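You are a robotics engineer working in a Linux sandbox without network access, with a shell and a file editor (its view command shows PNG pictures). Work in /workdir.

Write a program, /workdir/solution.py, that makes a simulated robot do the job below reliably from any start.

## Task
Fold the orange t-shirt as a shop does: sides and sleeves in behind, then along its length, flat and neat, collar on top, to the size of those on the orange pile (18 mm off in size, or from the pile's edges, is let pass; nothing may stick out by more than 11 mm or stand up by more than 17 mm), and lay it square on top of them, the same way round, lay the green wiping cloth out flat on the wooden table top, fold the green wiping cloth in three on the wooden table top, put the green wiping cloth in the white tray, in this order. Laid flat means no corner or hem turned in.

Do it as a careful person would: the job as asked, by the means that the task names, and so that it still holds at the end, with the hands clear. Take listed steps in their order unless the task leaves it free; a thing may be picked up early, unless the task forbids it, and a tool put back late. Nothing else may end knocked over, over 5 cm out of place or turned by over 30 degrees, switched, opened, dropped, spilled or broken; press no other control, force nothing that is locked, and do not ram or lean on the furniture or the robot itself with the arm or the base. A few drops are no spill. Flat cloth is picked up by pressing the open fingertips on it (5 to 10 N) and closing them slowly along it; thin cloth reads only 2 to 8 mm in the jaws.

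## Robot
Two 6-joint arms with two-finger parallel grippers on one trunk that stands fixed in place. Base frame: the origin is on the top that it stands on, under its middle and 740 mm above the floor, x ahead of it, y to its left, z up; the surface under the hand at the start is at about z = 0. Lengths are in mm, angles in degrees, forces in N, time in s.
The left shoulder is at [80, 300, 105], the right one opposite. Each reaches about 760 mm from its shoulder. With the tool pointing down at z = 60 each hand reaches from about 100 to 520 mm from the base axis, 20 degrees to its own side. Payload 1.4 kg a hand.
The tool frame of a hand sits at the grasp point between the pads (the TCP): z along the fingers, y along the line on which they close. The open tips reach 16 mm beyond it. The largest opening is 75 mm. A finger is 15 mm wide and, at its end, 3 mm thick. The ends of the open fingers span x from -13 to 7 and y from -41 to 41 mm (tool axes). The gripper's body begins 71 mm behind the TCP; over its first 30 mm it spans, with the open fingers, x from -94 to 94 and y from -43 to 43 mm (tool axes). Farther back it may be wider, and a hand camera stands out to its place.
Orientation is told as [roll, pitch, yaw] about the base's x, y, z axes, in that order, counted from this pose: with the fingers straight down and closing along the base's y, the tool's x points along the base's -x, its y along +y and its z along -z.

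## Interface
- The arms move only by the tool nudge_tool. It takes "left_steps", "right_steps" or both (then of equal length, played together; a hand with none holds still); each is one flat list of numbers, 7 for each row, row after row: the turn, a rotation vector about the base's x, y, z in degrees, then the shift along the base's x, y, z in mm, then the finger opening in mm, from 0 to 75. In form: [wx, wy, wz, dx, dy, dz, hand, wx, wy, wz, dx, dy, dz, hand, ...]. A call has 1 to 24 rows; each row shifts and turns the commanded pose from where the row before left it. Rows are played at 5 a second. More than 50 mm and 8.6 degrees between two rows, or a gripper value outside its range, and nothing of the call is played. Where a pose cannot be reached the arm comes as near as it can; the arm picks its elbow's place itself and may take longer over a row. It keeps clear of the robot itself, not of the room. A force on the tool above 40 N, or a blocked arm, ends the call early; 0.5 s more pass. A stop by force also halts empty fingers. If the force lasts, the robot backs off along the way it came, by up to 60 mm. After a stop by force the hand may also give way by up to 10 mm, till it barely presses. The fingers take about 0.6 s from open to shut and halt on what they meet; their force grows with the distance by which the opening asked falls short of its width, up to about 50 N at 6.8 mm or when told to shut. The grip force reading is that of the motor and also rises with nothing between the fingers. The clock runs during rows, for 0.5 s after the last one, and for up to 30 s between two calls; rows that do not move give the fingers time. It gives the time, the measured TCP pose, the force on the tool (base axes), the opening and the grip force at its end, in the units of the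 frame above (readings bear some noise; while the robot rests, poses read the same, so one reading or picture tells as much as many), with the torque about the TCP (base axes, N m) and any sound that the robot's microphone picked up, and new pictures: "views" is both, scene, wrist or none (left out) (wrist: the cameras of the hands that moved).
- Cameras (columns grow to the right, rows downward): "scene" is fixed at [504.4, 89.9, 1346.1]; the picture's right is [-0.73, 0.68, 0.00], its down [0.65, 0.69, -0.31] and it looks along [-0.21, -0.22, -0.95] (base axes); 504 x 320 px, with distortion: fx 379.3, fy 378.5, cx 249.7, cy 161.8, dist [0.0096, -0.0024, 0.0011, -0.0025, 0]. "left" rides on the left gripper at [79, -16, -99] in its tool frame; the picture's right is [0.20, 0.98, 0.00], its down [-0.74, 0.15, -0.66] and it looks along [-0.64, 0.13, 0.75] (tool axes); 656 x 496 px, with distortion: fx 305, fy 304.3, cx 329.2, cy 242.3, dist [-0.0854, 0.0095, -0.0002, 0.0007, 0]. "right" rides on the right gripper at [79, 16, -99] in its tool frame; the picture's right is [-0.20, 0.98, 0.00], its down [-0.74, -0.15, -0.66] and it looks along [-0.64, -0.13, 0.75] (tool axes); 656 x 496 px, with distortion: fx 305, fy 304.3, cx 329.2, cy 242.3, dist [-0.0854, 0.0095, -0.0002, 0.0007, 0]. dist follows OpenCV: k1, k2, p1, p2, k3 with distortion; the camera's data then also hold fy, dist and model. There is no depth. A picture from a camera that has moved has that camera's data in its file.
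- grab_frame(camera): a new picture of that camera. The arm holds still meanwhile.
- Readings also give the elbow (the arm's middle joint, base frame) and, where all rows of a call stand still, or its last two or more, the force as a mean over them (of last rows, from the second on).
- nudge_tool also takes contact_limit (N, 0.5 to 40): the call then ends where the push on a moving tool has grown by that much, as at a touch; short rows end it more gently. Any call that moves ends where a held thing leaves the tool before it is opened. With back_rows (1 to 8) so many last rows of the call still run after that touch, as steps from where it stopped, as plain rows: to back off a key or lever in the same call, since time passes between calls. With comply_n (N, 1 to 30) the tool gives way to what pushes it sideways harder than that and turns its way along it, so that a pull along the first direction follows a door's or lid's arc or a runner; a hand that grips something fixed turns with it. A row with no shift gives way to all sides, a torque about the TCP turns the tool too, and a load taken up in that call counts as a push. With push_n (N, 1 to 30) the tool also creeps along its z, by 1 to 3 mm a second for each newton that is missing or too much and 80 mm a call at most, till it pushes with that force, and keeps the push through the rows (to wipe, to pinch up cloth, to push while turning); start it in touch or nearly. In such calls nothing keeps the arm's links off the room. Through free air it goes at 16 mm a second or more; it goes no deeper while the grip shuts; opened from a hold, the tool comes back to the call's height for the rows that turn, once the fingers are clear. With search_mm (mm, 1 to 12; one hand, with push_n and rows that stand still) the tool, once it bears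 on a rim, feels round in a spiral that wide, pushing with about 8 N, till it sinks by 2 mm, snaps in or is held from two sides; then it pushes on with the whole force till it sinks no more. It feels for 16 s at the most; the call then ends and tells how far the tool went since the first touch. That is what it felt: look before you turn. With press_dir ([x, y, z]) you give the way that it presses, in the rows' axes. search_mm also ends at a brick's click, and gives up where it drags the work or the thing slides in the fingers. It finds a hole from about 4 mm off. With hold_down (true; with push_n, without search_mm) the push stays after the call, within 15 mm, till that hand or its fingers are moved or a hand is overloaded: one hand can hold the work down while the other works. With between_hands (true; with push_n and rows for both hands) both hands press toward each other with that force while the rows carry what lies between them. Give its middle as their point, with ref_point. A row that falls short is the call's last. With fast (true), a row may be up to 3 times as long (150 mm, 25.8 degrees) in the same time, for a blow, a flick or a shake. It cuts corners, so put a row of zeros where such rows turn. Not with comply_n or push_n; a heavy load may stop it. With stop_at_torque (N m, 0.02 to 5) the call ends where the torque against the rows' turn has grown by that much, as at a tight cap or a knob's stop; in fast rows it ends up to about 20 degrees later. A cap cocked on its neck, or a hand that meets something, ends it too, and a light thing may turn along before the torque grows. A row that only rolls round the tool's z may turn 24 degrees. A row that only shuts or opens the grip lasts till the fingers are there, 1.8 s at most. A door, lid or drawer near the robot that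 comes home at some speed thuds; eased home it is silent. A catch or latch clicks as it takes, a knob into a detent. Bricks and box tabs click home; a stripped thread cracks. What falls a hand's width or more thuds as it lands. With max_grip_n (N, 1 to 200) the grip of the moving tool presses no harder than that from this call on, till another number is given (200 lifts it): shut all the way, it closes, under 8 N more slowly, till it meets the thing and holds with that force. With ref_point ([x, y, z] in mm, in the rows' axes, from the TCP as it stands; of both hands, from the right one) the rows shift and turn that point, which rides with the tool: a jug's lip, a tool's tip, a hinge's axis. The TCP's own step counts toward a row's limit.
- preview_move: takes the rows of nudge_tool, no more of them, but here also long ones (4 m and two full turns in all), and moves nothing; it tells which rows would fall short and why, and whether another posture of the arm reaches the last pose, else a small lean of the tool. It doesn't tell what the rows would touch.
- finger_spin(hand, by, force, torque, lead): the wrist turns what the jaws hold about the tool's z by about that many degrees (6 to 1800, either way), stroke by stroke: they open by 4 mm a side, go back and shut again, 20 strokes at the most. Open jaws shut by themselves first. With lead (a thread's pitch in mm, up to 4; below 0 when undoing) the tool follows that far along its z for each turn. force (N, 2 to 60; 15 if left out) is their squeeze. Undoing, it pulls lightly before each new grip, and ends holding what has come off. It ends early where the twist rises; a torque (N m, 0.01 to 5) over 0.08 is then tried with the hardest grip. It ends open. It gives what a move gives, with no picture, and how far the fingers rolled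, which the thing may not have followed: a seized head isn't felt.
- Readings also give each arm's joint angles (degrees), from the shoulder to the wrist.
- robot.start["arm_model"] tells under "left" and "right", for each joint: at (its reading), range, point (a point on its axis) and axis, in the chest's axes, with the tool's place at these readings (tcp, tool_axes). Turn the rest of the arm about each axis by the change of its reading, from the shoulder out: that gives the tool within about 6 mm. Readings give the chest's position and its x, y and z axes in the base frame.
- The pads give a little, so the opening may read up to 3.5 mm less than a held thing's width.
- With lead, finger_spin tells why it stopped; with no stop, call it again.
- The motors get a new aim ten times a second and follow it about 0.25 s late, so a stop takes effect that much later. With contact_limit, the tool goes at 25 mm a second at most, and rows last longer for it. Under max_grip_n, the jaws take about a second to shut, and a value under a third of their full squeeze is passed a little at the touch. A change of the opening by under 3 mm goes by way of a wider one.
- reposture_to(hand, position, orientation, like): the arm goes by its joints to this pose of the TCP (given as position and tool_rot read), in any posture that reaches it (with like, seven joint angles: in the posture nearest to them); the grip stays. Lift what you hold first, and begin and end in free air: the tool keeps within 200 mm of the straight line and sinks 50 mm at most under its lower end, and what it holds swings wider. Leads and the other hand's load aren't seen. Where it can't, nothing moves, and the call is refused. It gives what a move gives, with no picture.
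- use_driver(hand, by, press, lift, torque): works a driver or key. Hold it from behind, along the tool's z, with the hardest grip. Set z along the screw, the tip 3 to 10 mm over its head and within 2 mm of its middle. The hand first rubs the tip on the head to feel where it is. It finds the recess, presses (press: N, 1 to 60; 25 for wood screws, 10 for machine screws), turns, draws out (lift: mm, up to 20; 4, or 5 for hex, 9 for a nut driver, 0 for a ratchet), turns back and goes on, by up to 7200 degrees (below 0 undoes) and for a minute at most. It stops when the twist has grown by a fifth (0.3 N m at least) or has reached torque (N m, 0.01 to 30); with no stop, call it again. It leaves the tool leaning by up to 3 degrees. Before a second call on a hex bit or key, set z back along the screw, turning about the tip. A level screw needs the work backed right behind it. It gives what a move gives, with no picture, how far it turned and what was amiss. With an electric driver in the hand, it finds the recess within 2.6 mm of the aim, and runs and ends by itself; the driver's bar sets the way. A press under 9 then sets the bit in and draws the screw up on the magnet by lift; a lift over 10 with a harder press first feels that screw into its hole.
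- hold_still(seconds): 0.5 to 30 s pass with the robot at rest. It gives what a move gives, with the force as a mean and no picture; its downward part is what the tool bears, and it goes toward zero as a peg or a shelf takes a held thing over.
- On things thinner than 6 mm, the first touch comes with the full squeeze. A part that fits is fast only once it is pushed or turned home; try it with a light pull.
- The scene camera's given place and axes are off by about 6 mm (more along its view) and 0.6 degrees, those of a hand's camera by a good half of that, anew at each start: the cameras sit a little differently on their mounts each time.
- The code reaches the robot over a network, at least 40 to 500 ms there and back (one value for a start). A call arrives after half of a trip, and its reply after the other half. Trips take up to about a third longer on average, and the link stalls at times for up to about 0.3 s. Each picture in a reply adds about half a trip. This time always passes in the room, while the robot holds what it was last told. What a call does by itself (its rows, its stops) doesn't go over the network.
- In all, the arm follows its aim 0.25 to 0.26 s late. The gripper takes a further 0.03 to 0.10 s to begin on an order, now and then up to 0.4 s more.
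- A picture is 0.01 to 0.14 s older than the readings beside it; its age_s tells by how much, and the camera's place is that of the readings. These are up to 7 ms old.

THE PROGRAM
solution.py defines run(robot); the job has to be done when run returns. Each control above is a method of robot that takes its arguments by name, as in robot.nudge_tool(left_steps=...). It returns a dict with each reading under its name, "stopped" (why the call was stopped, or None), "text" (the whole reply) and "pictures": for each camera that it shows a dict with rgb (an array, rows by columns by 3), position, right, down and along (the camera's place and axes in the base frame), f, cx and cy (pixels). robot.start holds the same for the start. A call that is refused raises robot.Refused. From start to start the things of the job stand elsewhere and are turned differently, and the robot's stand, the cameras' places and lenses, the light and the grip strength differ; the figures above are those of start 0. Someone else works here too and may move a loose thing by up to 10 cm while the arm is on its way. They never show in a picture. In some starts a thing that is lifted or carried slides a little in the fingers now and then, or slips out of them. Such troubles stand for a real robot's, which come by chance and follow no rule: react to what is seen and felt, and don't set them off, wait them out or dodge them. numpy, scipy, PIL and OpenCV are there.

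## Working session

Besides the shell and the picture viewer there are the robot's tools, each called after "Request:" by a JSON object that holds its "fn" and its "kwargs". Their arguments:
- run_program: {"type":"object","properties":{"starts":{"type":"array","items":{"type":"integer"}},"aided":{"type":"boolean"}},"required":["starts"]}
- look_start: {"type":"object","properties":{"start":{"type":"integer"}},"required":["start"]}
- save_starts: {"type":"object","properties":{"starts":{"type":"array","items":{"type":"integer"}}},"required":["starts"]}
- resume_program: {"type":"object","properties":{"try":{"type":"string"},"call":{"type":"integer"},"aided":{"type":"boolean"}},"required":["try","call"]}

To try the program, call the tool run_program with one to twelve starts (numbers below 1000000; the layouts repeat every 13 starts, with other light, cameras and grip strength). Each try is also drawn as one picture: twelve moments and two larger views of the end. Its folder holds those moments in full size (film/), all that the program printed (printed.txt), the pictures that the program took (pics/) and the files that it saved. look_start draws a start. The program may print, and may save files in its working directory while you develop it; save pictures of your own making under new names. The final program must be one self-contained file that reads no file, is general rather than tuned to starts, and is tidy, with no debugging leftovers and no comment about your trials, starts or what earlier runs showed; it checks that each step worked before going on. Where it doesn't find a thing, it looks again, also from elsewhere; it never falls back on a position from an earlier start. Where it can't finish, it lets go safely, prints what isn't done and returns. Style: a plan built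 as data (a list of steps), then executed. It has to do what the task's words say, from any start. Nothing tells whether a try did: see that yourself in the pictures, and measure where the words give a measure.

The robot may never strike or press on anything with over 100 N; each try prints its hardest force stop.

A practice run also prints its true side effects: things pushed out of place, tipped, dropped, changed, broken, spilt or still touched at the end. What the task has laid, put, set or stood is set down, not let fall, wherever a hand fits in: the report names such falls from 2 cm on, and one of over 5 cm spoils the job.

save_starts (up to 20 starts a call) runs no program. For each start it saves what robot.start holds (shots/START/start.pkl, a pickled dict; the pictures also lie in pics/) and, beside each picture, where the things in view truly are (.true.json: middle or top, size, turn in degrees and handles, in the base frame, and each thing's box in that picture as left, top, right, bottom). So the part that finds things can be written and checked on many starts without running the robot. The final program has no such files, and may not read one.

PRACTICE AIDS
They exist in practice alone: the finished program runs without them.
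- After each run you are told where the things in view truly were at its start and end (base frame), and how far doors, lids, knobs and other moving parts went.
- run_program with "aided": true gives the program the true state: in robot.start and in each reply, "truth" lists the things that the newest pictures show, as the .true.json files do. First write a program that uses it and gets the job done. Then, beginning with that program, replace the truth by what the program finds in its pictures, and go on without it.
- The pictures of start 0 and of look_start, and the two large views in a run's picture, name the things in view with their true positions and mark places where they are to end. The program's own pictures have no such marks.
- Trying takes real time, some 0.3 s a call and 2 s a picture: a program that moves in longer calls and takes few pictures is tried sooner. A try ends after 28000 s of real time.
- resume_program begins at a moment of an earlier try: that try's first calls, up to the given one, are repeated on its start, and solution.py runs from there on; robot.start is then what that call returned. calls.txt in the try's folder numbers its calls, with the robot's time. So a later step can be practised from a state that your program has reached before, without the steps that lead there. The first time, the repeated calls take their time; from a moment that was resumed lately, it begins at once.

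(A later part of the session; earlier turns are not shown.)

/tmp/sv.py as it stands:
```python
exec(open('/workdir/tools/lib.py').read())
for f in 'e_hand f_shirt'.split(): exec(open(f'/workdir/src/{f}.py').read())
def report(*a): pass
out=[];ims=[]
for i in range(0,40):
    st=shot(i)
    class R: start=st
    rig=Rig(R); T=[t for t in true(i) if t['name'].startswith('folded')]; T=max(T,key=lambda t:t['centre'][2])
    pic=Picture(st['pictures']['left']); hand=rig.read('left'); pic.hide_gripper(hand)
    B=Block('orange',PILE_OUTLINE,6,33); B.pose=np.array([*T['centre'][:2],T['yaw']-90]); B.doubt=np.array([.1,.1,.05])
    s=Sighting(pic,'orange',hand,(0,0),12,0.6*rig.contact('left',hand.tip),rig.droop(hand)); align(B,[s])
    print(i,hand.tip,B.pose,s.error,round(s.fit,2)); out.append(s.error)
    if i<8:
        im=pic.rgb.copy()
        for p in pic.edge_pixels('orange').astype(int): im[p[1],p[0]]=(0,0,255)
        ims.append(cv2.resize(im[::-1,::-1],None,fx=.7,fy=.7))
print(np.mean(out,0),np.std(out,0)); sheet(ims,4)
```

```bash
cd /workdir; cat src/d_see.py; cat tools/lays.py; cat tools/wr.py; ls runs/022_start9/pics | head -20
```

```text
# ------------------------------------------------------------------ seeing

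TABLE = Grid((-80, 820), (-820, 480), 2.0)
CLOTH_Z = 3.0
FINGER = [(x, y, z) for z, xs, ys in ((16, (4, -10), (0, 3)), (-55, (16, -42), (0, 26)), (-72, (16, -42), (0, 26)))
          for x in xs for y in ys]
GRIPPER_BODY = [(x, y, z) for x in (-40, 15) for y in (-52, 52) for z in (-72, -100)]


class Picture(Camera):
    """A camera's picture with its colours sorted: a score above zero means cloth of that colour."""

    def __init__(self, picture):
        super().__init__(picture)
        smooth = cv2.GaussianBlur(self.rgb.astype(np.float32), (0, 0), 0.6)
        logs = np.log(smooth + 6)
        self.bright = smooth.max(axis=2)
        self.red, self.yellow = logs[..., 0] - logs[..., 1], logs[..., 1] - logs[..., 2]
        warm = self.red[(self.bright > 70) & (self.yellow > 0.2) & (self.red > 0.05)]
        split = 0.38
        for _ in range(4):
            low, high = warm[warm < split], warm[warm >= split]
            if min(len(low), len(high)) > 500:
                split = float(np.clip((np.median(low) + np.median(high)) / 2, 0.32, 0.44))
        lit = np.percentile(self.bright[self.yellow > 0.2], 70) if len(warm) else 150
        split = split + 0.28 * np.maximum(1 - self.bright / lit, 0)
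        self.wood = (self.red > -0.2) & (self.red < split) & (self.yellow > 0.1) & (self.bright > 35)
        tone = np.median((self.red + self.yellow)[self.wood & (self.yellow > 0.22)]) if self.wood.any() else 0.5
        white = np.minimum(np.minimum(0.6 * tone - self.red - self.yellow, self.red + 0.2), self.bright / 80 - 1)
        orange = np.minimum(self.red - split, self.yellow - 0.25)
        enclosed = cv2.morphologyEx(cv2.morphologyEx((orange > 0).astype(np.uint8), cv2.MORPH_OPEN, disc(1)), cv2.MORPH_CLOSE, disc(12))
        printed = ndimage.binary_fill_holes(enclosed) & (cv2.dilate((white > -0.2 * tone).astype(np.uint8), disc(3)) > 0)
        self.score = {"orange": np.where(printed, np.maximum(orange, 0.1), orange), "green": -0.2 - self.red, "white": white}
        self.hidden = np.zeros(self.wood.shape, np.uint8)

    def hide_gripper(self, pose):
        """Marks what the fingers and the gripper's body cover in a hand camera's picture."""
        parts = [[(x, sign * (pose.opening / 2 + y), z) for x, y, z in FINGER] for sign in (1, -1)] + [GRIPPER_BODY]
        for part in parts:
            pixels = self.project(pose.tcp + np.array(part) @ pose.tool.T)
            cv2.fillConvexPoly(self.hidden, cv2.convexHull(pixels[pixels[:, 0] > -5000].astype(np.int32)), 1)
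        self.hidden = cv2.dilate(self.hidden, disc(9))

    def mount_error(self, hand):
        """How far a hand camera sits from its given place, in the tool's axes, going by the fingertips; None if they are unclear."""
        normals, ends = [], []
        for sign in (1, -1):
            end, inside = (hand.tcp + hand.tool @ [x, sign * (hand.opening / 2 + y), z] for x, y, z in ((5, 1.5, 16), (-6, 5, -8)))
            expected, seed = self.project([end, inside])
            col, row = seed.astype(int)
            dark = self.bright < 0.6 * self.bright[row, col] + 0.4 * np.percentile(self.bright[row - 45:row + 45, col - 45:col + 45], 75)
            labels = ndimage.label(cv2.morphologyEx(dark.astype(np.uint8), cv2.MORPH_OPEN, disc(2)))[0]
            finger = np.argwhere((labels == labels[row, col]) & dark)[:, ::-1]
            near = finger[np.linalg.norm(finger - expected, axis=1) < 32]
            if len(near) < 100:
                return None
            reach = near @ unit(expected - seed)
            tip = near[reach > reach.max() - 2].mean(axis=0)
            if np.mean(np.linalg.norm(finger - tip, axis=1) < 10) * len(finger) > 125:
                return None
            ray = unit(self.rays(tip)[0])
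            normals.append(np.eye(3) - np.outer(ray, ray))
            ends.append(end)
        eye = np.linalg.solve(sum(normals), sum(normal @ end for normal, end in zip(normals, ends)))
        sound = np.linalg.norm(normals[0] @ (eye - ends[0])) < 0.5 and np.linalg.norm(eye - self.position) < 16
        return (eye - self.position) @ hand.tool if sound else None

    def hide_arm(self, skeleton):
        radii = 55 * self.focal[0] / np.linalg.norm(skeleton - self.position, axis=1)
        for pixel, radius in zip(self.project(skeleton), radii):
            cv2.circle(self.hidden, (int(pixel[0]), int(pixel[1])), int(radius), 1, -1)

    def mapped(self, mask, level):
        """A mask of the picture on the table map, without what the robot hides."""
        return TABLE.draw(self, (mask & (self.hidden == 0)).astype(np.uint8), level, cv2.INTER_NEAREST) > 0

    def patches(self, colour, level, least_area, within=True):
        """The areas of that colour on the table map, largest first."""
        mask = ((TABLE.draw(self, self.score[colour], level) > 0) & within).astype(np.uint8)
        labels, _ = ndimage.label(cv2.morphologyEx(mask, cv2.MORPH_OPEN, disc(1)))
        areas = np.bincount(labels.ravel())[1:] * TABLE.cell ** 2
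        return [Patch(labels == k + 1, colour, level) for k in np.argsort(-areas) if areas[k] >= least_area]

    def edge_pixels(self, colour):
        """Pixels where cloth of that colour borders on bare wood."""
        cloth = cv2.morphologyEx((self.score[colour] > 0).astype(np.uint8), cv2.MORPH_OPEN, disc(2))
        wood = cv2.morphologyEx((self.wood & (cloth == 0)).astype(np.uint8), cv2.MORPH_OPEN, disc(2))
        dark = cv2.dilate(((self.bright < 40) & (self.red < 0.45) & (cloth == 0)).astype(np.uint8), disc(5))
        rim = (cloth > cv2.erode(cloth, disc(1))) & (cv2.dilate(wood, disc(3)) > 0) & (dark == 0) & (self.hidden == 0)
        rows, cols = np.nonzero(rim)
        return np.column_stack([cols, rows]).astype(float)


def disc(radius):
    return cv2.getStructuringElement(cv2.MORPH_ELLIPSE, (2 * radius + 1, 2 * radius + 1))


class Patch:
    """A connected area on the table map."""

    pose = doubt = np.zeros(0)

    def __init__(self, mask, colour, level, grid=TABLE):
        self.mask, self.colour, self.level, self.grid = ndimage.binary_fill_holes(mask), colour, level, grid
        rows, cols = np.nonzero(self.mask)
        self.points = grid.to_base(np.column_stack([cols, rows]))
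        self.area = len(rows) * grid.cell ** 2
        self.centre = self.points.mean(axis=0)
        inside = self.mask.astype(np.uint8)
        contour = max(cv2.findContours(inside, cv2.RETR_EXTERNAL, cv2.CHAIN_APPROX_NONE)[0], key=len)
        self.outline = grid.to_base(contour[:, 0])
        inner, outer = (cv2.distanceTransform(m, cv2.DIST_L2, cv2.DIST_MASK_PRECISE) for m in (inside, 1 - inside))
        self.field = cv2.GaussianBlur(np.where(self.mask, 0.5 - inner, outer - 0.5).astype(float), (0, 0), 1.0) * grid.cell

    def hull(self):
        """The patch with its notches filled."""
        cells = cv2.convexHull(np.round(self.grid.to_cells(self.outline)).astype(np.int32))
        return Patch(cv2.fillConvexPoly(np.zeros(self.mask.shape, np.uint8), cells, 1) > 0, self.colour, self.level, self.grid)

    def outermost(self, heading):
        reach = self.outline @ along(heading)
        return self.outline[reach > reach.max() - 2].mean(axis=0)

    def distance(self, xy, eye=None, pose=None):
        """How far points lie outside the patch; below zero inside."""
        cells = self.grid.to_cells(np.reshape(xy, (-1, 2)))
        return ndimage.map_coordinates(self.field, [cells[:, 1], cells[:, 0]], order=1, mode="nearest")


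class Frame:
    """A place and a heading on the table: u runs along the heading, v to its left."""

    def __init__(self, origin, heading):
        self.origin, self.heading = np.array(origin, float), wrap(heading)
        self.axes = np.array([along(heading), along(heading + 90)])

    def local(self, xy):
        return (np.asarray(xy) - self.origin) @ self.axes.T

    def place(self, u, v):
        return self.origin + np.array([u, v]) @ self.axes


def fit_line(points):
    """Offset and slope of v over u through the points, heeding outliers little."""
    u, v = np.asarray(points, float).T
    weights = np.ones(len(u))
    for _ in range(6):
        slope, offset = np.polyfit(u, v, 1, w=weights)
        weights = 1 / np.sqrt(1 + ((v - offset - slope * u) / 3) ** 2)
    return offset, slope


def box_frame(patch, heading):
    """The middle and axis of a roughly oblong patch, within 45 degrees of `heading`, its length and its width."""
    centre, _, angle = cv2.minAreaRect(patch.outline.astype(np.float32))
    frame = Frame(centre, heading + wrap(angle - heading, 90))
    for _ in range(2):
        local = frame.local(patch.outline)
        low, high = local[:, 0].min(), local[:, 0].max()
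        inset = min(35, (high - low) / 4)
        sides = local[(local[:, 0] > low + inset) & (local[:, 0] < high - inset)]
        middle = (sides[:, 1].min() + sides[:, 1].max()) / 2
        left, right = fit_line(sides[sides[:, 1] > middle]), fit_line(sides[sides[:, 1] < middle])
        frame = Frame(frame.place((low + high) / 2, (left[0] + right[0]) / 2),
                      frame.heading + math.degrees((left[1] + right[1]) / 2))
    return frame, np.ptp(frame.local(patch.outline)[:, 0]), left[0] - right[0]


class Block:
    """An upright prism on the table whose outline is known and whose pose (x, y, heading) is sought."""

    doubt = np.array([25.0, 25.0, 8.0])

    def __init__(self, colour, half_outline, foot, level):
        half = np.array(half_outline, float)
        self.colour, self.foot, self.level = colour, foot, level
        self.shape, self.pose = np.vstack([half, half[::-1] * [1, -1]]), None
        self.length, self.width = np.ptp(self.shape, axis=0)

    @property
    def frame(self):
        return Frame(self.pose[:2], self.pose[2])

    def distance(self, xy, eye, pose):
        """How far points on the top's level lie outside the prism as it looks from the eye."""
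        frame = Frame(pose[:2], pose[2])
        eye_xy = frame.local(eye[:2])
        foot = eye_xy + (self.shape - eye_xy) * (eye[2] - self.level) / (eye[2] - self.foot)
        sides = spatial.ConvexHull(np.vstack([self.shape, foot])).equations
        return (frame.local(xy) @ sides[:, :2].T + sides[:, 2]).max(axis=1)

    def search(self, inside, outside, headings):
        """Takes the pose that best agrees with two masks of the table map; gives the share of it that was seen."""
        evidence = (inside.astype(np.float32) - outside)[::2, ::2]
        reach = int(np.linalg.norm(self.shape, axis=1).max() / (2 * TABLE.cell)) + 10
        best = -math.inf
        for heading in headings:
            cells = reach - (self.shape @ Frame((0, 0), heading).axes)[:, ::-1] / (2 * TABLE.cell)
            body = cv2.fillPoly(np.zeros((2 * reach + 1,) * 2, np.uint8), [np.round(cells).astype(np.int32)], 1)
            ring = cv2.dilate(body, disc(4)) - body
            votes = cv2.filter2D(evidence, -1, body - 0.5 * ring.astype(np.float32), borderType=cv2.BORDER_CONSTANT)
            row, col = np.unravel_index(np.argmax(votes), votes.shape)
            if votes[row, col] / body.sum() > best:
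                best, self.pose = votes[row, col] / body.sum(), np.array([*TABLE.to_base([2 * col, 2 * row]), heading])
        return best


class Sighting:
    """The edges of one colour in a picture, as rays from a camera whose pose is only roughly known.

    A hand camera's error is a shift, which takes the hand's readings to the map, and a turn in the tool's axes about its tip.
    """

    def __init__(self, picture, colour, hand=None, shift=(0, 0), spread=0.0, sag=0.0, skew=(0, 0, 0)):
        pixels = picture.edge_pixels(colour)
        self.rays = picture.rays(pixels) if len(pixels) else np.zeros((0, 3))
        self.picture, self.position, self.spread, self.fit = picture, picture.position, spread, 0.0
        self.pivot, self.axes = (picture.position, np.eye(3)) if hand is None else (hand.tip, hand.tool)
        self.error = np.array([*shift, -sag, *skew], float)
        self.doubt = np.full(6, 1e-3) if hand is None else np.array([spread, spread, 3.0, 1.7, 1.7, 3.0])

    @property
    def shift(self):
        return self.error[:2]

    def corrected(self, error):
        """The camera's place with that error, and by how much it is turned."""
        spin = Rotation.from_rotvec(self.axes @ error[3:], degrees=True).as_matrix()
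        return self.pivot + error[:3] + spin @ (self.position - self.pivot), spin

    def cast(self, level, error=None, chosen=slice(None)):
        """Where the rays meet a level, and the eye that they come from."""
        eye, spin = self.corrected(self.error if error is None else error)
        rays = self.rays[chosen] @ spin.T
        return (eye + rays * ((level - eye[2]) / np.minimum(rays[:, 2:], -0.05)))[:, :2], eye

    def close_up(self, patch, xy):
        """A patch as this sighting shows it round a point; what is out of its view stays as it was."""
        grid, camera = Grid(xy[0] + np.array([-100, 100]), xy[1] + np.array([-100, 100]), 1.5), copy.copy(self.picture)
        camera.position, spin = self.corrected(self.error)
        camera.axes = spin @ camera.axes
        seen = grid.draw(camera, 1 - camera.hidden, patch.level, cv2.INTER_NEAREST) > 0
        mask = np.where(seen, grid.draw(camera, camera.score[patch.colour], patch.level) > 0,
                        patch.distance(grid.points()).reshape(grid.shape) < 0)
        return Patch(mask, patch.colour, patch.level, grid) if mask.sum() > 100 else None


def align(thing, sightings, within=260.0, doubt=None):
    """Fits sightings to a patch or a block, as far as they lie `within` reach of their hands. Sets each one's share that fits.

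    A block's pose is fitted with them, as far as the doubt about it goes.
    """
    parts = []
    for sighting in sightings:
        points, eye = sighting.cast(thing.level)
        if len(points) >= 30:
            by_hand = sighting.spread > 0
            far = np.linalg.norm(points - sighting.pivot[:2], axis=1) * by_hand
            gate = 25 + 1.5 * sighting.spread + 0.1 * far
            chosen = np.nonzero((far < within) & (np.abs(thing.distance(points, eye, thing.pose)) < gate))[0]
            if len(chosen) >= 30:
                chosen = chosen[::max(1, len(chosen) // 300)]
                parts.append((sighting, chosen, 1.5 + far[chosen] / 100 + 1.5 * (not by_hand)))
    if not parts:
        return

    def gaps(values, k):
        sighting, chosen, noise = parts[k]
        return thing.distance(*sighting.cast(thing.level, values[6 * k:6 * k + 6], chosen), values[6 * len(parts):]) / noise

    def misfit(values, reach):
        every = [gaps(values, k) for k in range(len(parts))]
        softened = [math.sqrt(40 / len(e)) * np.sign(e) * reach * np.sqrt(np.log1p((e / reach) ** 2)) for e in every]
        return np.concatenate(softened + [(values - prior) / doubt])

    values = prior = np.concatenate([part[0].error for part in parts] + [thing.pose])
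    doubt = np.concatenate([part[0].doubt for part in parts] + [thing.doubt if doubt is None else doubt])
    for reach in (8.0, 3.0, 1.5):
        values = optimize.least_squares(misfit, values, x_scale=doubt, max_nfev=20, args=(reach,)).x
    for k, (sighting, _, _) in enumerate(parts):
        sighting.error, sighting.fit = values[6 * k:6 * k + 6], float(np.mean(np.abs(gaps(values, k)) < 2))
    thing.pose = values[6 * len(parts):]


def shirt_frame(patch):
    """The mirror axis of a spread shirt, from the top of its shoulders toward its hem, and its misfit."""
    outline = patch.outline[::3]

    def misfit(v):
        frame = Frame(patch.centre + v[1] * along(v[0] + 90), v[0])
        return patch.distance(frame.origin + (frame.local(outline) * [1, -1]) @ frame.axes)

    start = min(np.arange(0, 180, 3.0), key=lambda heading: np.abs(misfit([heading, 0])).mean())
    fit = optimize.least_squares(misfit, [start, 0.0], loss="soft_l1", f_scale=3).x
    frame = Frame(patch.centre + fit[1] * along(fit[0] + 90), fit[0])
    local = frame.local(patch.outline)
    if local[np.argmax(np.abs(local[:, 1])), 0] > 0:
        frame = Frame(frame.origin, frame.heading + 180)
    top = frame.local(patch.outline)[:, 0].min()
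    return Frame(frame.place(top, 0), frame.heading), float(np.abs(misfit(fit)).mean())


def cuff_of(patch, frame, sign):
    """The outer tip and the lower corner of the sleeve on the side `sign` of the frame; None if it is not spread out."""
    local = frame.local(patch.outline) * [1, sign]
    body = np.median([side_of(patch, frame, u, sign) for u in np.linspace(0.6, 0.9, 7) * local[:, 0].max()])
    if local[:, 1].max() < max(body + 55, 225):
        return None
    sleeve = local[local[:, 1] > body + 20]
    tip, corner = sleeve[np.argmax(sleeve[:, 1])], sleeve[np.argmax(sleeve @ [1, 0.4])]
    return frame.place(*(tip * [1, sign])), frame.place(*(corner * [1, sign]))


def side_of(patch, frame, u, sign):
    """How far the patch reaches from the frame's axis at u, on the side `sign`."""
    local = frame.local(patch.outline)
    return (local[np.abs(local[:, 0] - u) < 8, 1] * sign).max(initial=-100)
import sys,re,ast,os,numpy as np
from PIL import Image, ImageDraw
# lays.py RUN LO HI SKIP MAX starts... : before/after of each two-corner lay whose area before is in LO..HI
run,lo,hi,skip,mx=sys.argv[1],float(sys.argv[2]),float(sys.argv[3]),int(sys.argv[4]),int(sys.argv[5]); cells=[]
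x0,x1,y0,y1=150,720,-590,30; w=int(os.environ.get('W',185)); k=w/(y1-y0); h=int(k*(x1-x0)); P=lambda p:((y1-p[1])*k,(x1-p[0])*k)
for s in sys.argv[6:]:
    d=f'/workdir/runs/{run}_start{s}'; L=open(d+'/log.txt').read().split('ROUND',1)
    if len(L)<2: continue
    cur=None;last=None
    for l in L[1].splitlines():
        if l.startswith('TRUTH'):
            last=(int(l.split()[1]),ast.literal_eval(l[l.index('{'):]))
            if cur and cur.get('way'): cur['after']=last; cells.append(cur); cur=None
        elif l.startswith('green'): cur=dict(d=d,s=s,before=last,area=float(l.split(']')[1].split()[0]),c=np.array(l[7:l.index(']')].split(),float),jaws={})
        elif cur and l.startswith('pair') and l.endswith('True'): cur['pair']=ast.literal_eval(l[5:l.index(')]')+2]); cur['worth']=l[l.index(')]')+3:].split()[0]
        elif cur and l.startswith('tail'): cur=None
        elif cur and l.startswith('way'): cur['way']=l[4:].replace(' flips True','f').replace(' flips False','')
        elif cur and l.startswith('SETBACK'): cur['way']=cur.get('way','')+'!'
cells=[c for c in cells if 'pair' in c and lo<=c['area']<hi and ('!' not in c['way'] or os.environ.get('ALL'))]; print(len(cells)); cells=cells[skip:skip+mx]; cols=int(os.environ.get('C',4))
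W=Image.new('RGB',((2*w+6)*cols,(h+3)*((len(cells)+cols-1)//cols)))
for n,c in enumerate(cells):
    for j,key in enumerate(('before','after')):
        im=Image.open(f"{c['d']}/top_{c[key][0]:03d}_s.png").crop([int(v/1.5) for v in (450-y1,760-x1,450-y0,760-x0)]).resize((w,h),Image.LANCZOS).point(lambda v:int(255*(v/255)**.8)); D=ImageDraw.Draw(im)
        off=np.clip(c['c']-np.array(c['before'][1]['centre'][:2]),-30,30)
        for i,p in enumerate(c[key][1]['own_corners']): q=P(np.array(p[:2])+off); D.text((q[0]-2,q[1]-5),str(i),fill=(255,255,255))
        if not j:
            for (p,_),col in zip(c['pair'],((255,0,0),(0,0,255))): q=P(p); D.ellipse([q[0]-7,q[1]-7,q[0]+7,q[1]+7],outline=col)
        D.text((2,2),f"{c['s']}/{c[key][0]} "+(f"{c['way']} {c['worth']}" if not j else str(c[key][1]['lies_open'])),fill=(0,0,160)); W.paste(im,((2*w+6)*(n%cols)+w*j,(h+3)*(n//cols)))
W.save('/workdir/v/a.png'); print(W.size)
import sys,glob,os
from PIL import Image, ImageDraw
# wr.py RUN W COLS tags(comma) starts... ; wrist pictures turned upright, upper part only
run,w,cols,tags=sys.argv[1],int(sys.argv[2]),int(sys.argv[3]),sys.argv[4].split(','); H=int(os.environ.get('H',330)); h=int(w*H/656); cells=[]
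for s in sys.argv[5:]:
    fs=[f for f in sorted(glob.glob(f'/workdir/runs/{run}_start{s}/w_*.png')) if f[:-4].split('_')[-1] in tags][int(os.environ.get('SKIP',0)):][:int(os.environ.get('MAX',cols))]
    cells+=fs+[None]*(-len(fs)%cols)
W=Image.new('RGB',(w*cols,h*(len(cells)//cols)))
for k,f in enumerate(cells):
    if f:
        im=Image.open(f).crop((0,0,656,H)).rotate(180).resize((w,h),Image.LANCZOS).point(lambda v:int(255*(v/255)**0.75))
        ImageDraw.Draw(im).text((3,3),f.split('/')[-2][9:]+' '+f.split('/')[-1][2:-4],fill=(0,0,255)); W.paste(im,(w*(k%cols),h*(k//cols)))
W.save('/workdir/v/a.png'); print(W.size)
000_left.json
000_left.png
000_right.json
000_right.png
000_scene.json
000_scene.png
002_scene.json
002_scene.png
012_scene.json
012_scene.png
014_right.json
014_right.png
026_scene.json
026_scene.png
028_left.json
028_left.png
041_scene.json
041_scene.png
043_left.json
043_left.png
```

```bash
cd /workdir; grep -h -E "^block|survey" runs/022_start{1,6,9}/log.txt | cut -c1-260; grep -h -E "^block" runs/022_start{0,2,4}/log.txt | cut -c1-200
```

```text
162 survey   t=254.1 |l [319.8 293.3  54.8] err[2.  0.  4.7] rot[ 0.1 -0.5 -0.2] F[-0.3 -0.1  0.5] w60.5 |r [320.5  84.3  60.2] err[0.2 1.  7.6] rot[ 0.8 -0.4 -0.3] F[-2.5 -2.9 -1.1] w60.2 
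block left [258.9 207.5   0.7] gp [0. 0.] [12.6 -0.5 -5.1  0.4  1.2  0.5] 0.38 [([258.0, 216.0, 13.0], -89.0), ([523.0, 164.0, 31.0], 100.0), ([520.0, 165.0, 10.0], 97.0)]
block right [258.9 207.5   0.7] gp [0. 0.] [ 16.5 -12.6  -6.7   0.5   1.9  -0.2] 0.34 [([258.0, 216.0, 13.0], -89.0), ([523.0, 164.0, 31.0], 100.0), ([520.0, 165.0, 10.0], 97.0)]
172 survey   t=265.5 |l [319.6 295.6  55.5] err[1.8 2.4 5.4] rot[ 0.2 -0.6 -0.1] F[1.4 0.9 0.4] w60.2 |r [321.5  83.   60.5] err[ 1.1 -0.2  7.9] rot[ 1.  -0.3 -0.2] F[0.  0.5 1.3] w60.2 
block left [258.9 207.4   0.7] gp [0. 0.] [ 12.6 -49.4  -6.8   0.4   0.3   0.5] 0.36 [([258.0, 216.0, 13.0], -89.0), ([523.0, 164.0, 31.0], 100.0), ([520.0, 165.0, 10.0], 97.0)]
block right [258.9 207.4   0.7] gp [0. 0.] [ 12.6 -12.1  -6.5   0.4   1.8   0. ] 0.44 [([258.0, 216.0, 13.0], -89.0), ([523.0, 164.0, 31.0], 100.0), ([520.0, 165.0, 10.0], 97.0)]
182 survey   t=277.1 |l [320.3 293.4  55.7] err[2.6 0.2 5.6] rot[ 0.2 -1.1 -0.1] F[-0.3  0.6  0.6] w60.5 |r [316.6  81.1  51. ] err[-3.7 -2.1 -1.6] rot[ 0.1  0.3 -0.2] F[-2.2 -1.3  0. ] w60.2 
block left [258.8 207.4   0.7] gp [0. 0.] [ 9.4 -2.5 -5.4 -0.3  1.1  1.4] 0.4 [([258.0, 216.0, 13.0], -89.0), ([523.0, 164.0, 31.0], 100.0), ([520.0, 165.0, 10.0], 97.0)]
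block right [258.8 207.4   0.7] gp [0. 0.] [ 14.6 -12.4  -7.    0.1   1.8   0.1] 0.37 [([258.0, 216.0, 13.0], -89.0), ([523.0, 164.0, 31.0], 100.0), ([520.0, 165.0, 10.0], 97.0)]
192 survey   t=288.6 |l [319.1 294.8  55.1] err[1.3 1.7 4.9] rot[ 0.1 -1.   0. ] F[0.4 0.  1.4] w59.6 |r [316.4  81.2  56.5] err[-3.9 -1.9  3.9] rot[ 0.8 -0.4 -0.2] F[-2.7 -3.9 -1. ] w59.7 
block left [258.8 207.3   0.7] gp [0. 0.] [ 12.8 -49.6  -6.7   0.4   0.5   0.6] 0.37 [([258.0, 216.0, 13.0], -89.0), ([523.0, 164.0, 31.0], 100.0), ([520.0, 165.0, 10.0], 97.0)]
block right [258.8 207.3   0.7] gp [0. 0.] [ 14.  -12.3  -6.7   0.1   1.9   0.3] 0.41 [([258.0, 216.0, 13.0], -89.0), ([523.0, 164.0, 31.0], 100.0), ([520.0, 165.0, 10.0], 97.0)]
202 survey   t=300.2 |l [317.4 294.3  55.2] err[-0.4  1.2  5. ] rot[ 0.  -1.  -0.1] F[-0.3  0.1  1.4] w60.1 |r [322.4  85.   59.8] err[2.  1.9 7.3] rot[ 1.  -0.5 -0.3] F[-2.9 -3.3  0. ] w60.1 
block left [258.9 207.4   0.7] gp [0. 0.] [11.5 -1.1 -5.3  0.3  1.5  0.4] 0.35 [([258.0, 216.0, 13.0], -89.0), ([523.0, 164.0, 31.0], 100.0), ([520.0, 165.0, 10.0], 97.0)]
block right [258.9 207.4   0.7] gp [0. 0.] [ 16.7 -12.3  -6.7   0.6   1.9  -0.3] 0.33 [([258.0, 216.0, 13.0], -89.0), ([523.0, 164.0, 31.0], 100.0), ([520.0, 165.0, 10.0], 97.0)]
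353 survey   t=620.5 |l [332.9 354.9  54.6] err[ 3.8 -5.2  4.3] rot[ 0.5  0.  -0.3] F[0.3 0.  1.1] w60.5 |r [300.8 151.9  58.6] err[-2.1  0.2  5.2] rot[ 0.8 -0.  -0.2] F[ 0.  -0.1  0.3] w60.7 
block left [258.9 283.2  -7.2] gp [0. 0.] [ 20.7 -35.5  -5.8   1.6   1.2   4.5] 0.44 [([251.0, 267.0, 13.0], -92.0), ([524.0, 190.0, 31.0], 86.0), ([526.0, 201.0, 10.0], 84.0)]
block right [258.9 283.2  -7.2] gp [0. 0.] [ 3.   1.2 -7.4  1.3  1.8  5.4] 0.5 [([251.0, 267.0, 13.0], -92.0), ([524.0, 190.0, 31.0], 86.0), ([526.0, 201.0, 10.0], 84.0)]
557 survey   t=932.9 |l [327.  364.4  53.3] err[ 3.  -0.7  3.1] rot[ 0.1 -0.7  0.2] F[ 0.6 -1.   2.1] w60.7 |r [315.5 154.7  59.6] err[-3.  -0.5  6. ] rot[ 0.6 -0.1 -0.3] F[ 0.4 -0.4  1. ] w59.7 
block left [261.8 281.7  -1.5] gp [0. 0.] [ 21.4 -28.6  -5.8   2.3   2.2   0. ] 0.42 [([251.0, 267.0, 13.0], -92.0), ([524.0, 190.0, 31.0], 86.0), ([526.0, 201.0, 10.0], 84.0)]
block right [261.8 281.7  -1.5] gp [0. 0.] [23.1  4.5 -7.2  1.8  2.1  0.4] 0.35 [([251.0, 267.0, 13.0], -92.0), ([524.0, 190.0, 31.0], 86.0), ([526.0, 201.0, 10.0], 84.0)]
567 survey   t=947.0 |l [326.5 364.6  55.7] err[ 2.2 -0.8  5.5] rot[-0.  -0.8 -0.1] F[0.6 0.1 0.7] w60.0 |r [314.7 156.2  60.4] err[-3.3  0.8  6.8] rot[ 0.7 -0.1 -0.2] F[-0.6 -1.3  0.6] w60.4 
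block left [261.8 282.2  -1.7] gp [0. 0.] [ 21.4 -28.5  -5.8   2.3   1.8  -0. ] 0.42 [([251.0, 267.0, 13.0], -92.0), ([524.0, 190.0, 31.0], 86.0), ([526.0, 201.0, 10.0], 84.0)]
block right [261.8 282.2  -1.7] gp [0. 0.] [21.5  4.4 -7.2  1.7  2.1  0.9] 0.39 [([251.0, 267.0, 13.0], -92.0), ([524.0, 190.0, 31.0], 86.0), ([526.0, 201.0, 10.0], 84.0)]
577 survey   t=960.7 |l [324.8 365.   54.4] err[-0.1  1.9  4.2] rot[ 0.1 -0.6  0.3] F[-0.1  0.3  0.2] w59.7 |r [315.1 155.6  58.5] err[-2.4  2.2  4.9] rot[ 0.9 -0.1 -0.2] F[0.5 1.1 1.2] w60.0 
block left [261.9 280.3  -2. ] gp [0. 0.] [ 46.3 -25.   -5.6   1.3   1.4  -2.8] 0.4 [([251.0, 267.0, 13.0], -92.0), ([524.0, 190.0, 31.0], 86.0), ([526.0, 201.0, 10.0], 84.0)]
block right [261.9 280.3  -2. ] gp [0. 0.] [15.5  3.  -7.2  1.4  2.   1.2] 0.53 [([251.0, 267.0, 13.0], -92.0), ([524.0, 190.0, 31.0], 86.0), ([526.0, 201.0, 10.0], 84.0)]
552 survey   t=874.2 |l [306.4 319.5  54.4] err[ 1.4 -0.3  4.4] rot[ 0.2 -0.9 -0. ] F[-0.7  0.3  0.9] w60.0 |r [305.3 111.8  63.2] err[ 0.2  2.1 10.4] rot[ 1.2 -0.5 -0.1] F[1.8 1.  1.2] w60.1 
block left [245.  234.7   0. ] gp [0. 0.] [ 14.7 -36.   -6.   -0.7  -0.4   0.6] 0.41 [([240.0, 226.0, 13.0], 90.0), ([501.0, 146.0, 31.0], 100.0), ([499.0, 147.0, 10.0], 97.0)]
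block right [245.  234.7   0. ] gp [0. 0.] [18.5  5.5 -6.5  0.8  1.4  4.3] 0.35 [([240.0, 226.0, 13.0], 90.0), ([501.0, 146.0, 31.0], 100.0), ([499.0, 147.0, 10.0], 97.0)]
562 survey   t=887.2 |l [306.7 318.1  54. ] err[ 1.7 -1.4  4. ] rot[-0.1 -0.9  0.1] F[-0.2 -0.2  0.4] w60.2 |r [304.2 110.5  61.7] err[-0.7  1.   8.9] rot[ 1.  -0.2 -0. ] F[-0.7 -1.5  0.1] w59.9 
block left [244.9 234.4   0. ] gp [0. 0.] [ 14.3 -38.6  -6.1  -0.4   0.1   1.1] 0.4 [([240.0, 226.0, 13.0], 90.0), ([501.0, 146.0, 31.0], 100.0), ([499.0, 147.0, 10.0], 97.0)]
block right [244.9 234.4   0. ] gp [0. 0.] [14.3  5.8 -6.5  0.4  1.4  4.5] 0.44 [([240.0, 226.0, 13.0], 90.0), ([501.0, 146.0, 31.0], 100.0), ([499.0, 147.0, 10.0], 97.0)]
572 survey   t=900.2 |l [306.2 318.6  54.2] err[ 1.6 -1.1  4.2] rot[ 0.1 -0.8  0.1] F[1.  0.5 0.8] w60.0 |r [305.4 110.3  61.4] err[0.  0.6 8.6] rot[ 0.8 -0.4 -0.1] F[-0.5  0.1  0.6] w60.2 
block left [244.9 234.5   0.2] gp [0. 0.] [ 13.2 -37.   -6.   -0.6  -0.4   0.4] 0.43 [([240.0, 226.0, 13.0], 90.0), ([501.0, 146.0, 31.0], 100.0), ([499.0, 147.0, 10.0], 97.0)]
block right [244.9 234.5   0.2] gp [0. 0.] [18.3  5.4 -6.8  0.6  1.8  4.4] 0.31 [([240.0, 226.0, 13.0], 90.0), ([501.0, 146.0, 31.0], 100.0), ([499.0, 147.0, 10.0], 97.0)]
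582 survey   t=912.9 |l [308.  319.4  55. ] err[ 1.9 -0.5  5. ] rot[ 0.1 -0.7  0.2] F[-0.2  0.   0.2] w60.2 |r [303.9 109.9  61.5] err[-0.6  0.1  8.7] rot[ 0.9 -0.4 -0.2] F[-1.8 -3.2 -0.2] w59.8 
block left [245.4 235.3  -0.4] gp [0. 0.] [ 17.3 -34.9  -5.9  -0.7  -0.9   0.8] 0.44 [([240.0, 226.0, 13.0], 90.0), ([501.0, 146.0, 31.0], 100.0), ([499.0, 147.0, 10.0], 97.0)]
block right [245.4 235.3  -0.4] gp [0. 0.] [18.4  5.2 -6.4  0.7  1.5  4.9] 0.35 [([240.0, 226.0, 13.0], 90.0), ([501.0, 146.0, 31.0], 100.0), ([499.0, 147.0, 10.0], 97.0)]
592 survey   t=925.9 |l [306.3 319.4  54. ] err[ 1.5 -1.1  4. ] rot[ 0.1 -0.6  0.2] F[0.5 0.  0.9] w60.4 |r [306.6 110.9  61.2] err[1.5 0.3 8.4] rot[ 1.  -0.1 -0.2] F[-0.4 -0.8  0.1] w60.1 
block left [244.9 235.5   0.1] gp [0. 0.] [ 15.4 -35.9  -6.2  -0.3  -0.3   1. ] 0.35 [([240.0, 226.0, 13.0], 90.0), ([501.0, 146.0, 31.0], 100.0), ([499.0, 147.0, 10.0], 97.0)]
block right [244.9 235.5   0.1] gp [0. 0.] [17.4  6.5 -6.6  0.6  1.5  4.2] 0.35 [([240.0, 226.0, 13.0], 90.0), ([501.0, 146.0, 31.0], 100.0), ([499.0, 147.0, 10.0], 97.0)]
block left [544.  133.7  -7.3] gp [-15.4  19.8] [-27.    8.1  -0.1   1.8  -0.3  -0. ] 0.97 [([554.0, 129.0, 31.0], 83.0), ([557.0, 143.0, 10.0], 80.0), ([265.0, 266.0, 13.0], 76.0)]
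block right [544.  133.7  -7.3] gp [-20.5  10.1] [-28.    6.2   7.1  -2.   -3.3  -1.4] 0.97 [([554.0, 129.0, 31.0], 83.0), ([557.0, 143.0, 10.0], 80.0), ([265.0, 266.0, 13.0], 76.0)]
block left [568.1 221.    2.2] gp [-6.  27.4] [-22.7   5.6  -0.1   1.3   1.8  -0.7] 1.0 [([573.0, 213.0, 31.0], 93.0), ([573.0, 219.0, 10.0], 91.0), ([258.0, 222.0, 13.0], 109.0)]
block right [568.1 221.    2.2] gp [-15.7  15.6] [-28.4   9.4   9.4  -3.   -4.    2.1] 0.92 [([573.0, 213.0, 31.0], 93.0), ([573.0, 219.0, 10.0], 91.0), ([258.0, 222.0, 13.0], 109.0)]
block left [574.4 152.5   1.6] gp [ 8.8 20.1] [-5.7 22.7 -2.1  0.1  0.8  1.5] 1.0 [([567.0, 133.0, 31.0], 94.0), ([566.0, 139.0, 10.0], 91.0), ([267.0, 240.0, 13.0], -77.0)]
block right [574.4 152.5   1.6] gp [3.7 9.2] [-1.8 11.4 -3.8  2.7  0.4  0.7] 0.87 [([567.0, 133.0, 31.0], 94.0), ([566.0, 139.0, 10.0], 91.0), ([267.0, 240.0, 13.0], -77.0)]
```

```bash
cd /workdir; cat > /tmp/pv.py <<'E'
import sys
from PIL import Image, ImageDraw
# pv.py W COLS files... raw pictures, wrist ones turned upright
w,cols=int(sys.argv[1]),int(sys.argv[2]); fs=sys.argv[3:]; h=int(w*496/656)
W=Image.new('RGB',(w*cols,h*((len(fs)+cols-1)//cols)))
for k,f in enumerate(fs):
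    im=Image.open(f).convert('RGB')
    if 'scene' not in f: im=im.rotate(180)
    im=im.resize((w,h),Image.LANCZOS).point(lambda v:int(255*(v/255)**0.8)); ImageDraw.Draw(im).text((3,3),f.split('/')[-3][9:]+' '+f.split('/')[-1][:-4],fill=(0,0,255)); W.paste(im,(w*(k%cols),h*(k//cols)))
W.save('/workdir/v/a.png'); print(W.size)
E
python3 /tmp/pv.py 400 4 runs/022_start1/pics/163_left.png runs/022_start1/pics/164_right.png runs/022_start6/pics/354_left.png runs/022_start6/pics/355_right.png
```

```text
Traceback (most recent call last):
  File "/tmp/pv.py", line 7, in <module>
    im=Image.open(f).convert('RGB')
       ~~~~~~~~~~^^^
FileNotFoundError: [Errno 2] No such file or directory: 'runs/022_start1/pics/163_left.png'
```

View /workdir/v/a.png

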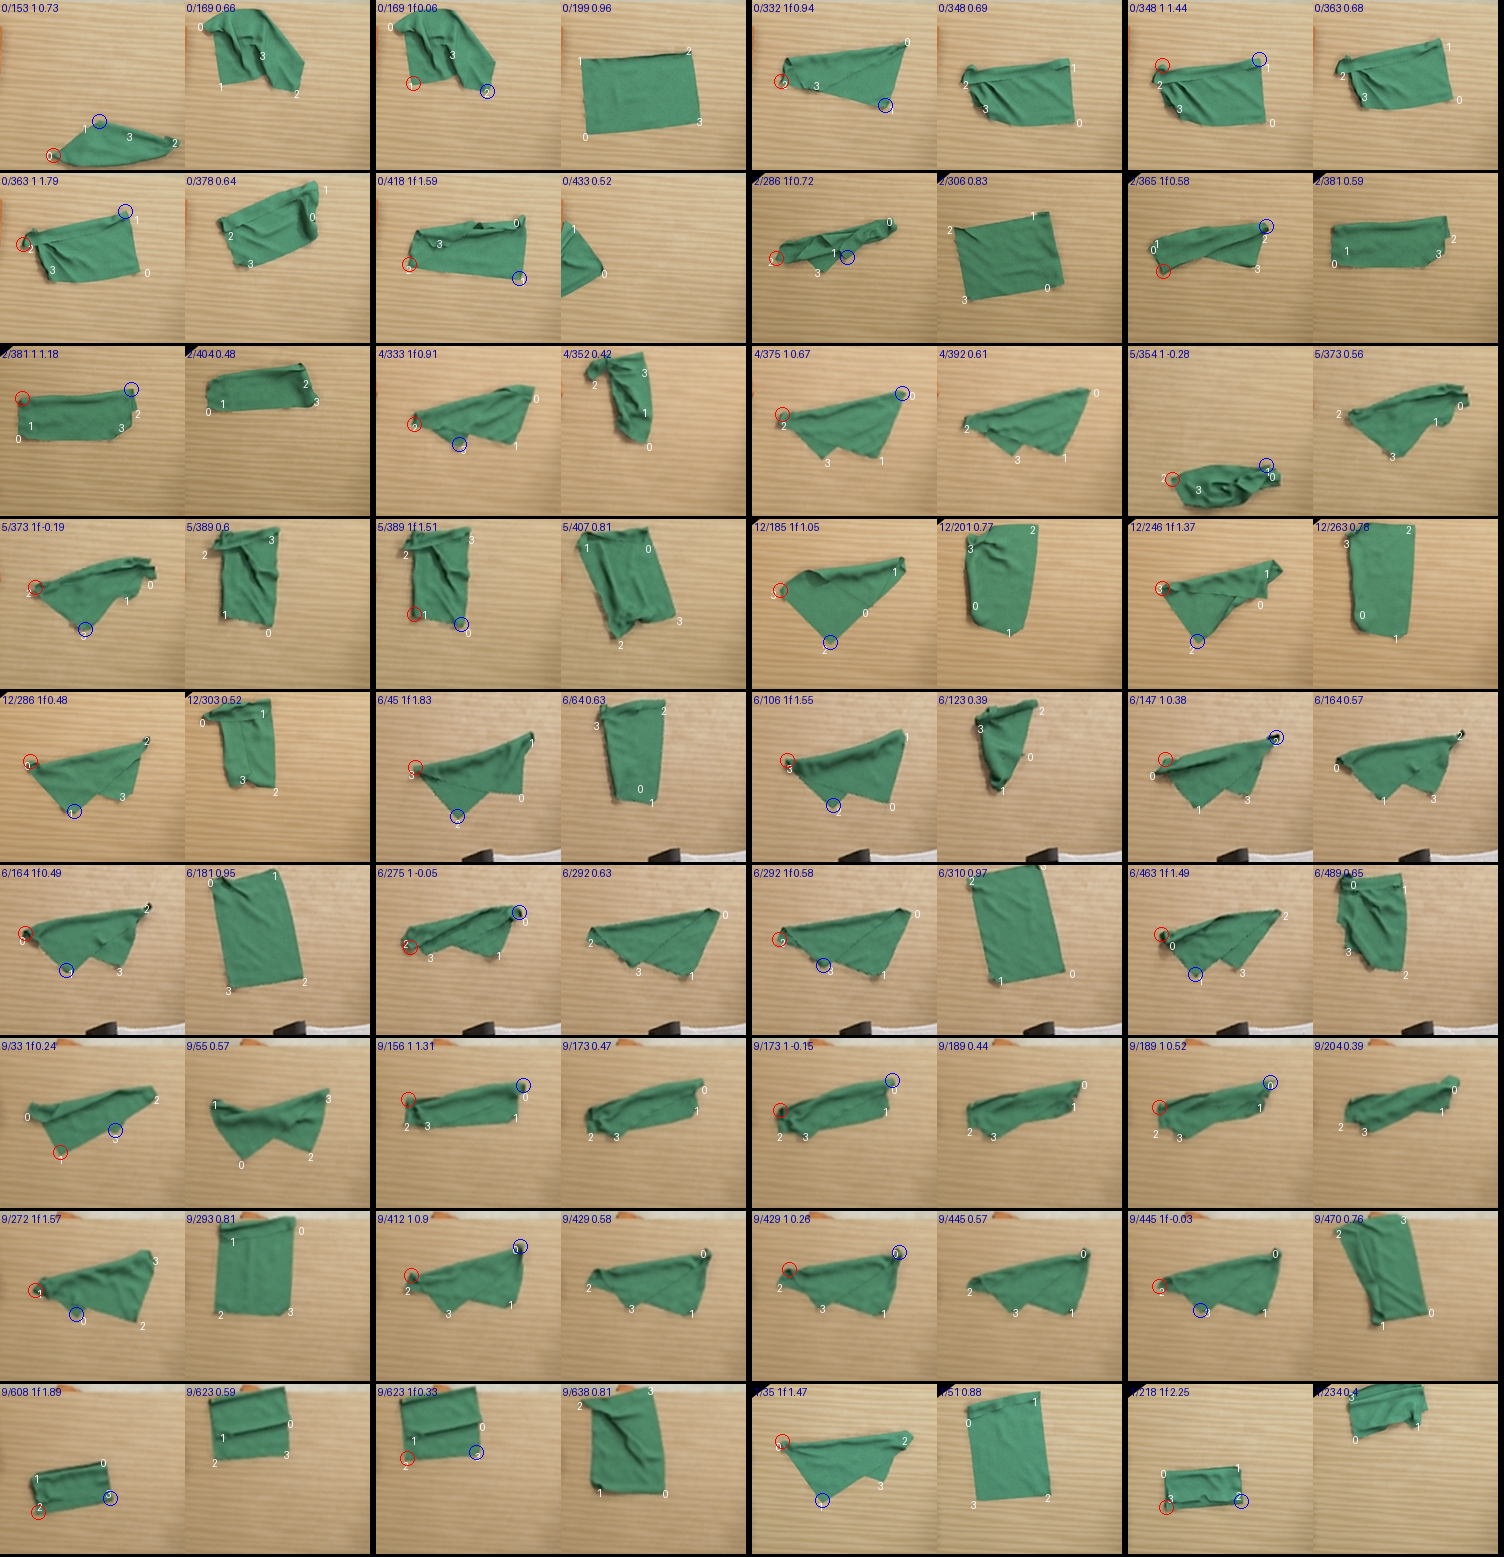

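```bash
cd /workdir; ls runs/022_start1/pics | grep png | tr '\n' ' ' | cut -c1-1500; echo; sed -n 160,166p runs/022_start1/calls.txt | cut -c1-150; ls runs/022_start6/pics | grep png | wc -l
```

```text
000_left.png 000_right.png 000_scene.png 002_scene.png 012_scene.png 014_right.png 026_scene.png 028_left.png 043_scene.png 045_left.png 046_right.png 063_scene.png 065_left.png 066_right.png 081_scene.png 083_left.png 084_right.png 103_scene.png 105_left.png 106_right.png 120_scene.png 122_left.png 123_right.png 138_scene.png 140_left.png 141_right.png 155_scene.png 157_left.png 158_right.png 161_left.png 162_right.png 164_left.png 165_right.png 169_scene.png 170_left.png 171_right.png 175_left.png 176_right.png 178_left.png 179_right.png 181_scene.png 185_scene.png 188_left.png 189_right.png 193_scene.png 195_scene.png 198_left.png 199_right.png 203_scene.png 205_scene.png 208_left.png 209_right.png 213_scene.png 215_scene.png 218_left.png 219_right.png 223_scene.png 225_scene.png 228_left.png 229_right.png 233_scene.png 235_scene.png 243_scene.png 245_left.png 246_right.png 260_scene.png 262_right.png 271_scene.png 273_left.png 286_scene.png 288_left.png 289_right.png 296_left.png 316_scene.png 318_right.png 327_scene.png 330_right.png 339_scene.png 341_left.png 352_scene.png 354_left.png 355_right.png 370_scene.png 372_right.png 381_scene.png 384_right.png 393_scene.png 395_left.png 407_scene.png 409_left.png 410_right.png 428_scene.png 434_scene.png 436_left.png 437_right.png 449_scene.png 451_right.png 460_scene.png 463_right.png 472_scene.png 474_left.png 486_scene.png 488_left.png 489_right.png 496_left.png 509_scene.png 511_right.png 518_right.png 527_scene.png 530_r

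160 249.6 s grab_frame
161 253.1 s nudge_tool
162 254.1 s nudge_tool
163 254.2 s grab_frame
164 254.4 s grab_frame
165 255.3 s nudge_tool
166 256.4 s nudge_tool
152
```

```bash
cd /workdir; python3 /tmp/pv.py 400 3 runs/022_start1/pics/188_left.png runs/022_start1/pics/189_right.png runs/022_start1/pics/185_scene.png runs/022_start1/pics/045_left.png runs/022_start1/pics/046_right.png runs/022_start1/pics/028_left.png
```

```text
(1200, 604)
```

View /workdir/v/a.png

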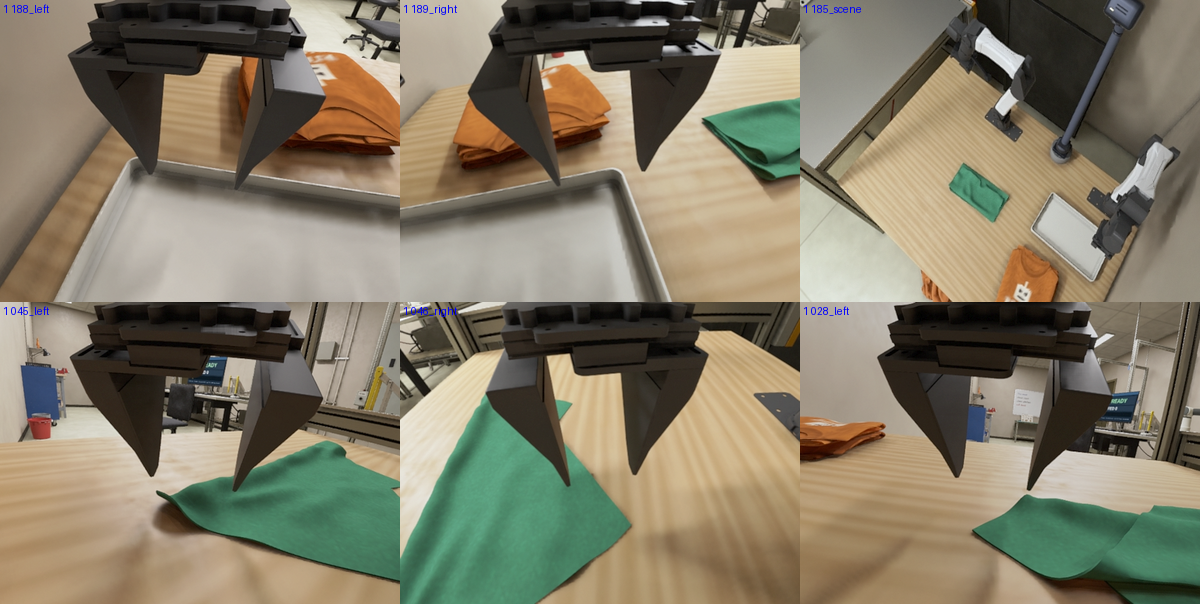

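```bash
cd /workdir; cat /tmp/an/sv.py; cat tools/mk.sh; cat tools/build.sh; cat /tmp/ed.py
```

```text
import sys; sys.path.insert(0,'/tmp')
from land import *
exec(open('/workdir/src/f_shirt.py').read().split('class Job')[0])
cells=[]
for s in map(int,sys.argv[2:]):
    rig,d,L,P,get=load(sys.argv[1],s); t=open(d+'/log.txt').read()
    n=int(re.search(r'(\d+) survey',t)[1]); B=re.findall(r'block (\w+) \[(.*?)\] gp \[.*?\] \[(.*?)\]',t)[:2]
    for k in P:
        if k<n and P[k][0]['kw']['camera'] in SIDES:
            p,cam,h=get(k); rig.calibrate(cam,p)
    for k,(side,pose,err) in zip((n+1,n+2),B):
        p,cam,h=get(k); rig.calibrate(cam,p); p.hide_gripper(h); pose=np.array(pose.split(),float); err=np.array(err.split(),float)
        S=Sighting(p,'orange',h,err[:2],5); eye,spin=S.corrected(err); c=copy.copy(p); c.position=eye; c.axes=spin@p.axes
        im=p.rgb.copy(); F=Frame(pose[:2],pose[2]); half=np.array(PILE_OUTLINE,float); sh=np.vstack([half,half[::-1]*[1,-1]])
        for z,col in ((6,(0,0,255)),(33,(0,255,0))):
            pts=np.vstack([np.linspace(a,b,8) for a,b in zip(sh,np.roll(sh,-1,0))]); q=c.project(np.array([at_height(F.place(*u),z) for u in pts]))
            q=q[0] if isinstance(q,tuple) else q
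            for u in q[:,:2]:
                if np.isfinite(u).all() and abs(u).max()<2000: cv2.circle(im,tuple(int(round(v)) for v in u),1,col,-1)
        cells.append(np.rot90(im,2))
W=np.vstack([np.hstack(cells[i:i+4]) for i in range(0,len(cells),4)])
Image.fromarray(W).resize((1840,int(W.shape[0]*1840/W.shape[1])),Image.LANCZOS).save('/workdir/v/a.png')
#!/bin/bash
# mk.sh starts... : build, then mock
cd /workdir; tools/build.sh a_kin.py b_cam.py c_rig.py d_see.py e_hand.py f_shirt.py g_green.py h_plan.py dev.py ${DRV:-e15.py}
cp solution.py /tmp/sol_keep.py; sed -i -E 's/lay_flat, lies_flat, [0-9]+,/lay_flat, lies_flat, 5,/' solution.py
for s in "$@"; do timeout 280 python3 tools/mock.py $s 2>&1 | tail -5; grep -E "${PAT:-!!|SETBACK|LEFT}" /tmp/mock/log.txt | grep -v "{'lowleft': [-0-9]*}" | cut -c1-230 | head -${N:-24}; done
cp /tmp/sol_keep.py solution.py
#!/bin/bash
# usage: build.sh files...  (concatenates src parts into solution.py)
cd /workdir/src; cat "$@" > ../solution.py; python3 -m py_compile ../solution.py && echo built; rm -rf ../__pycache__; date
def sub(path, old, new, count=1):
    s=open(path).read(); assert old in s, (path, old[:60]); open(path,'w').write(s.replace(old,new,count))
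def cut(path, a, b, new):
    s=open(path).read(); i=s.index(a); j=s.index(b,i) if b else len(s); open(path,'w').write(s[:i]+new+s[j:])
c,e,f,g,h,d=('/workdir/src/'+n+'.py' for n in 'c_rig e_hand f_shirt g_green h_plan dev'.split()); m='/workdir/tools/mock.py'
```

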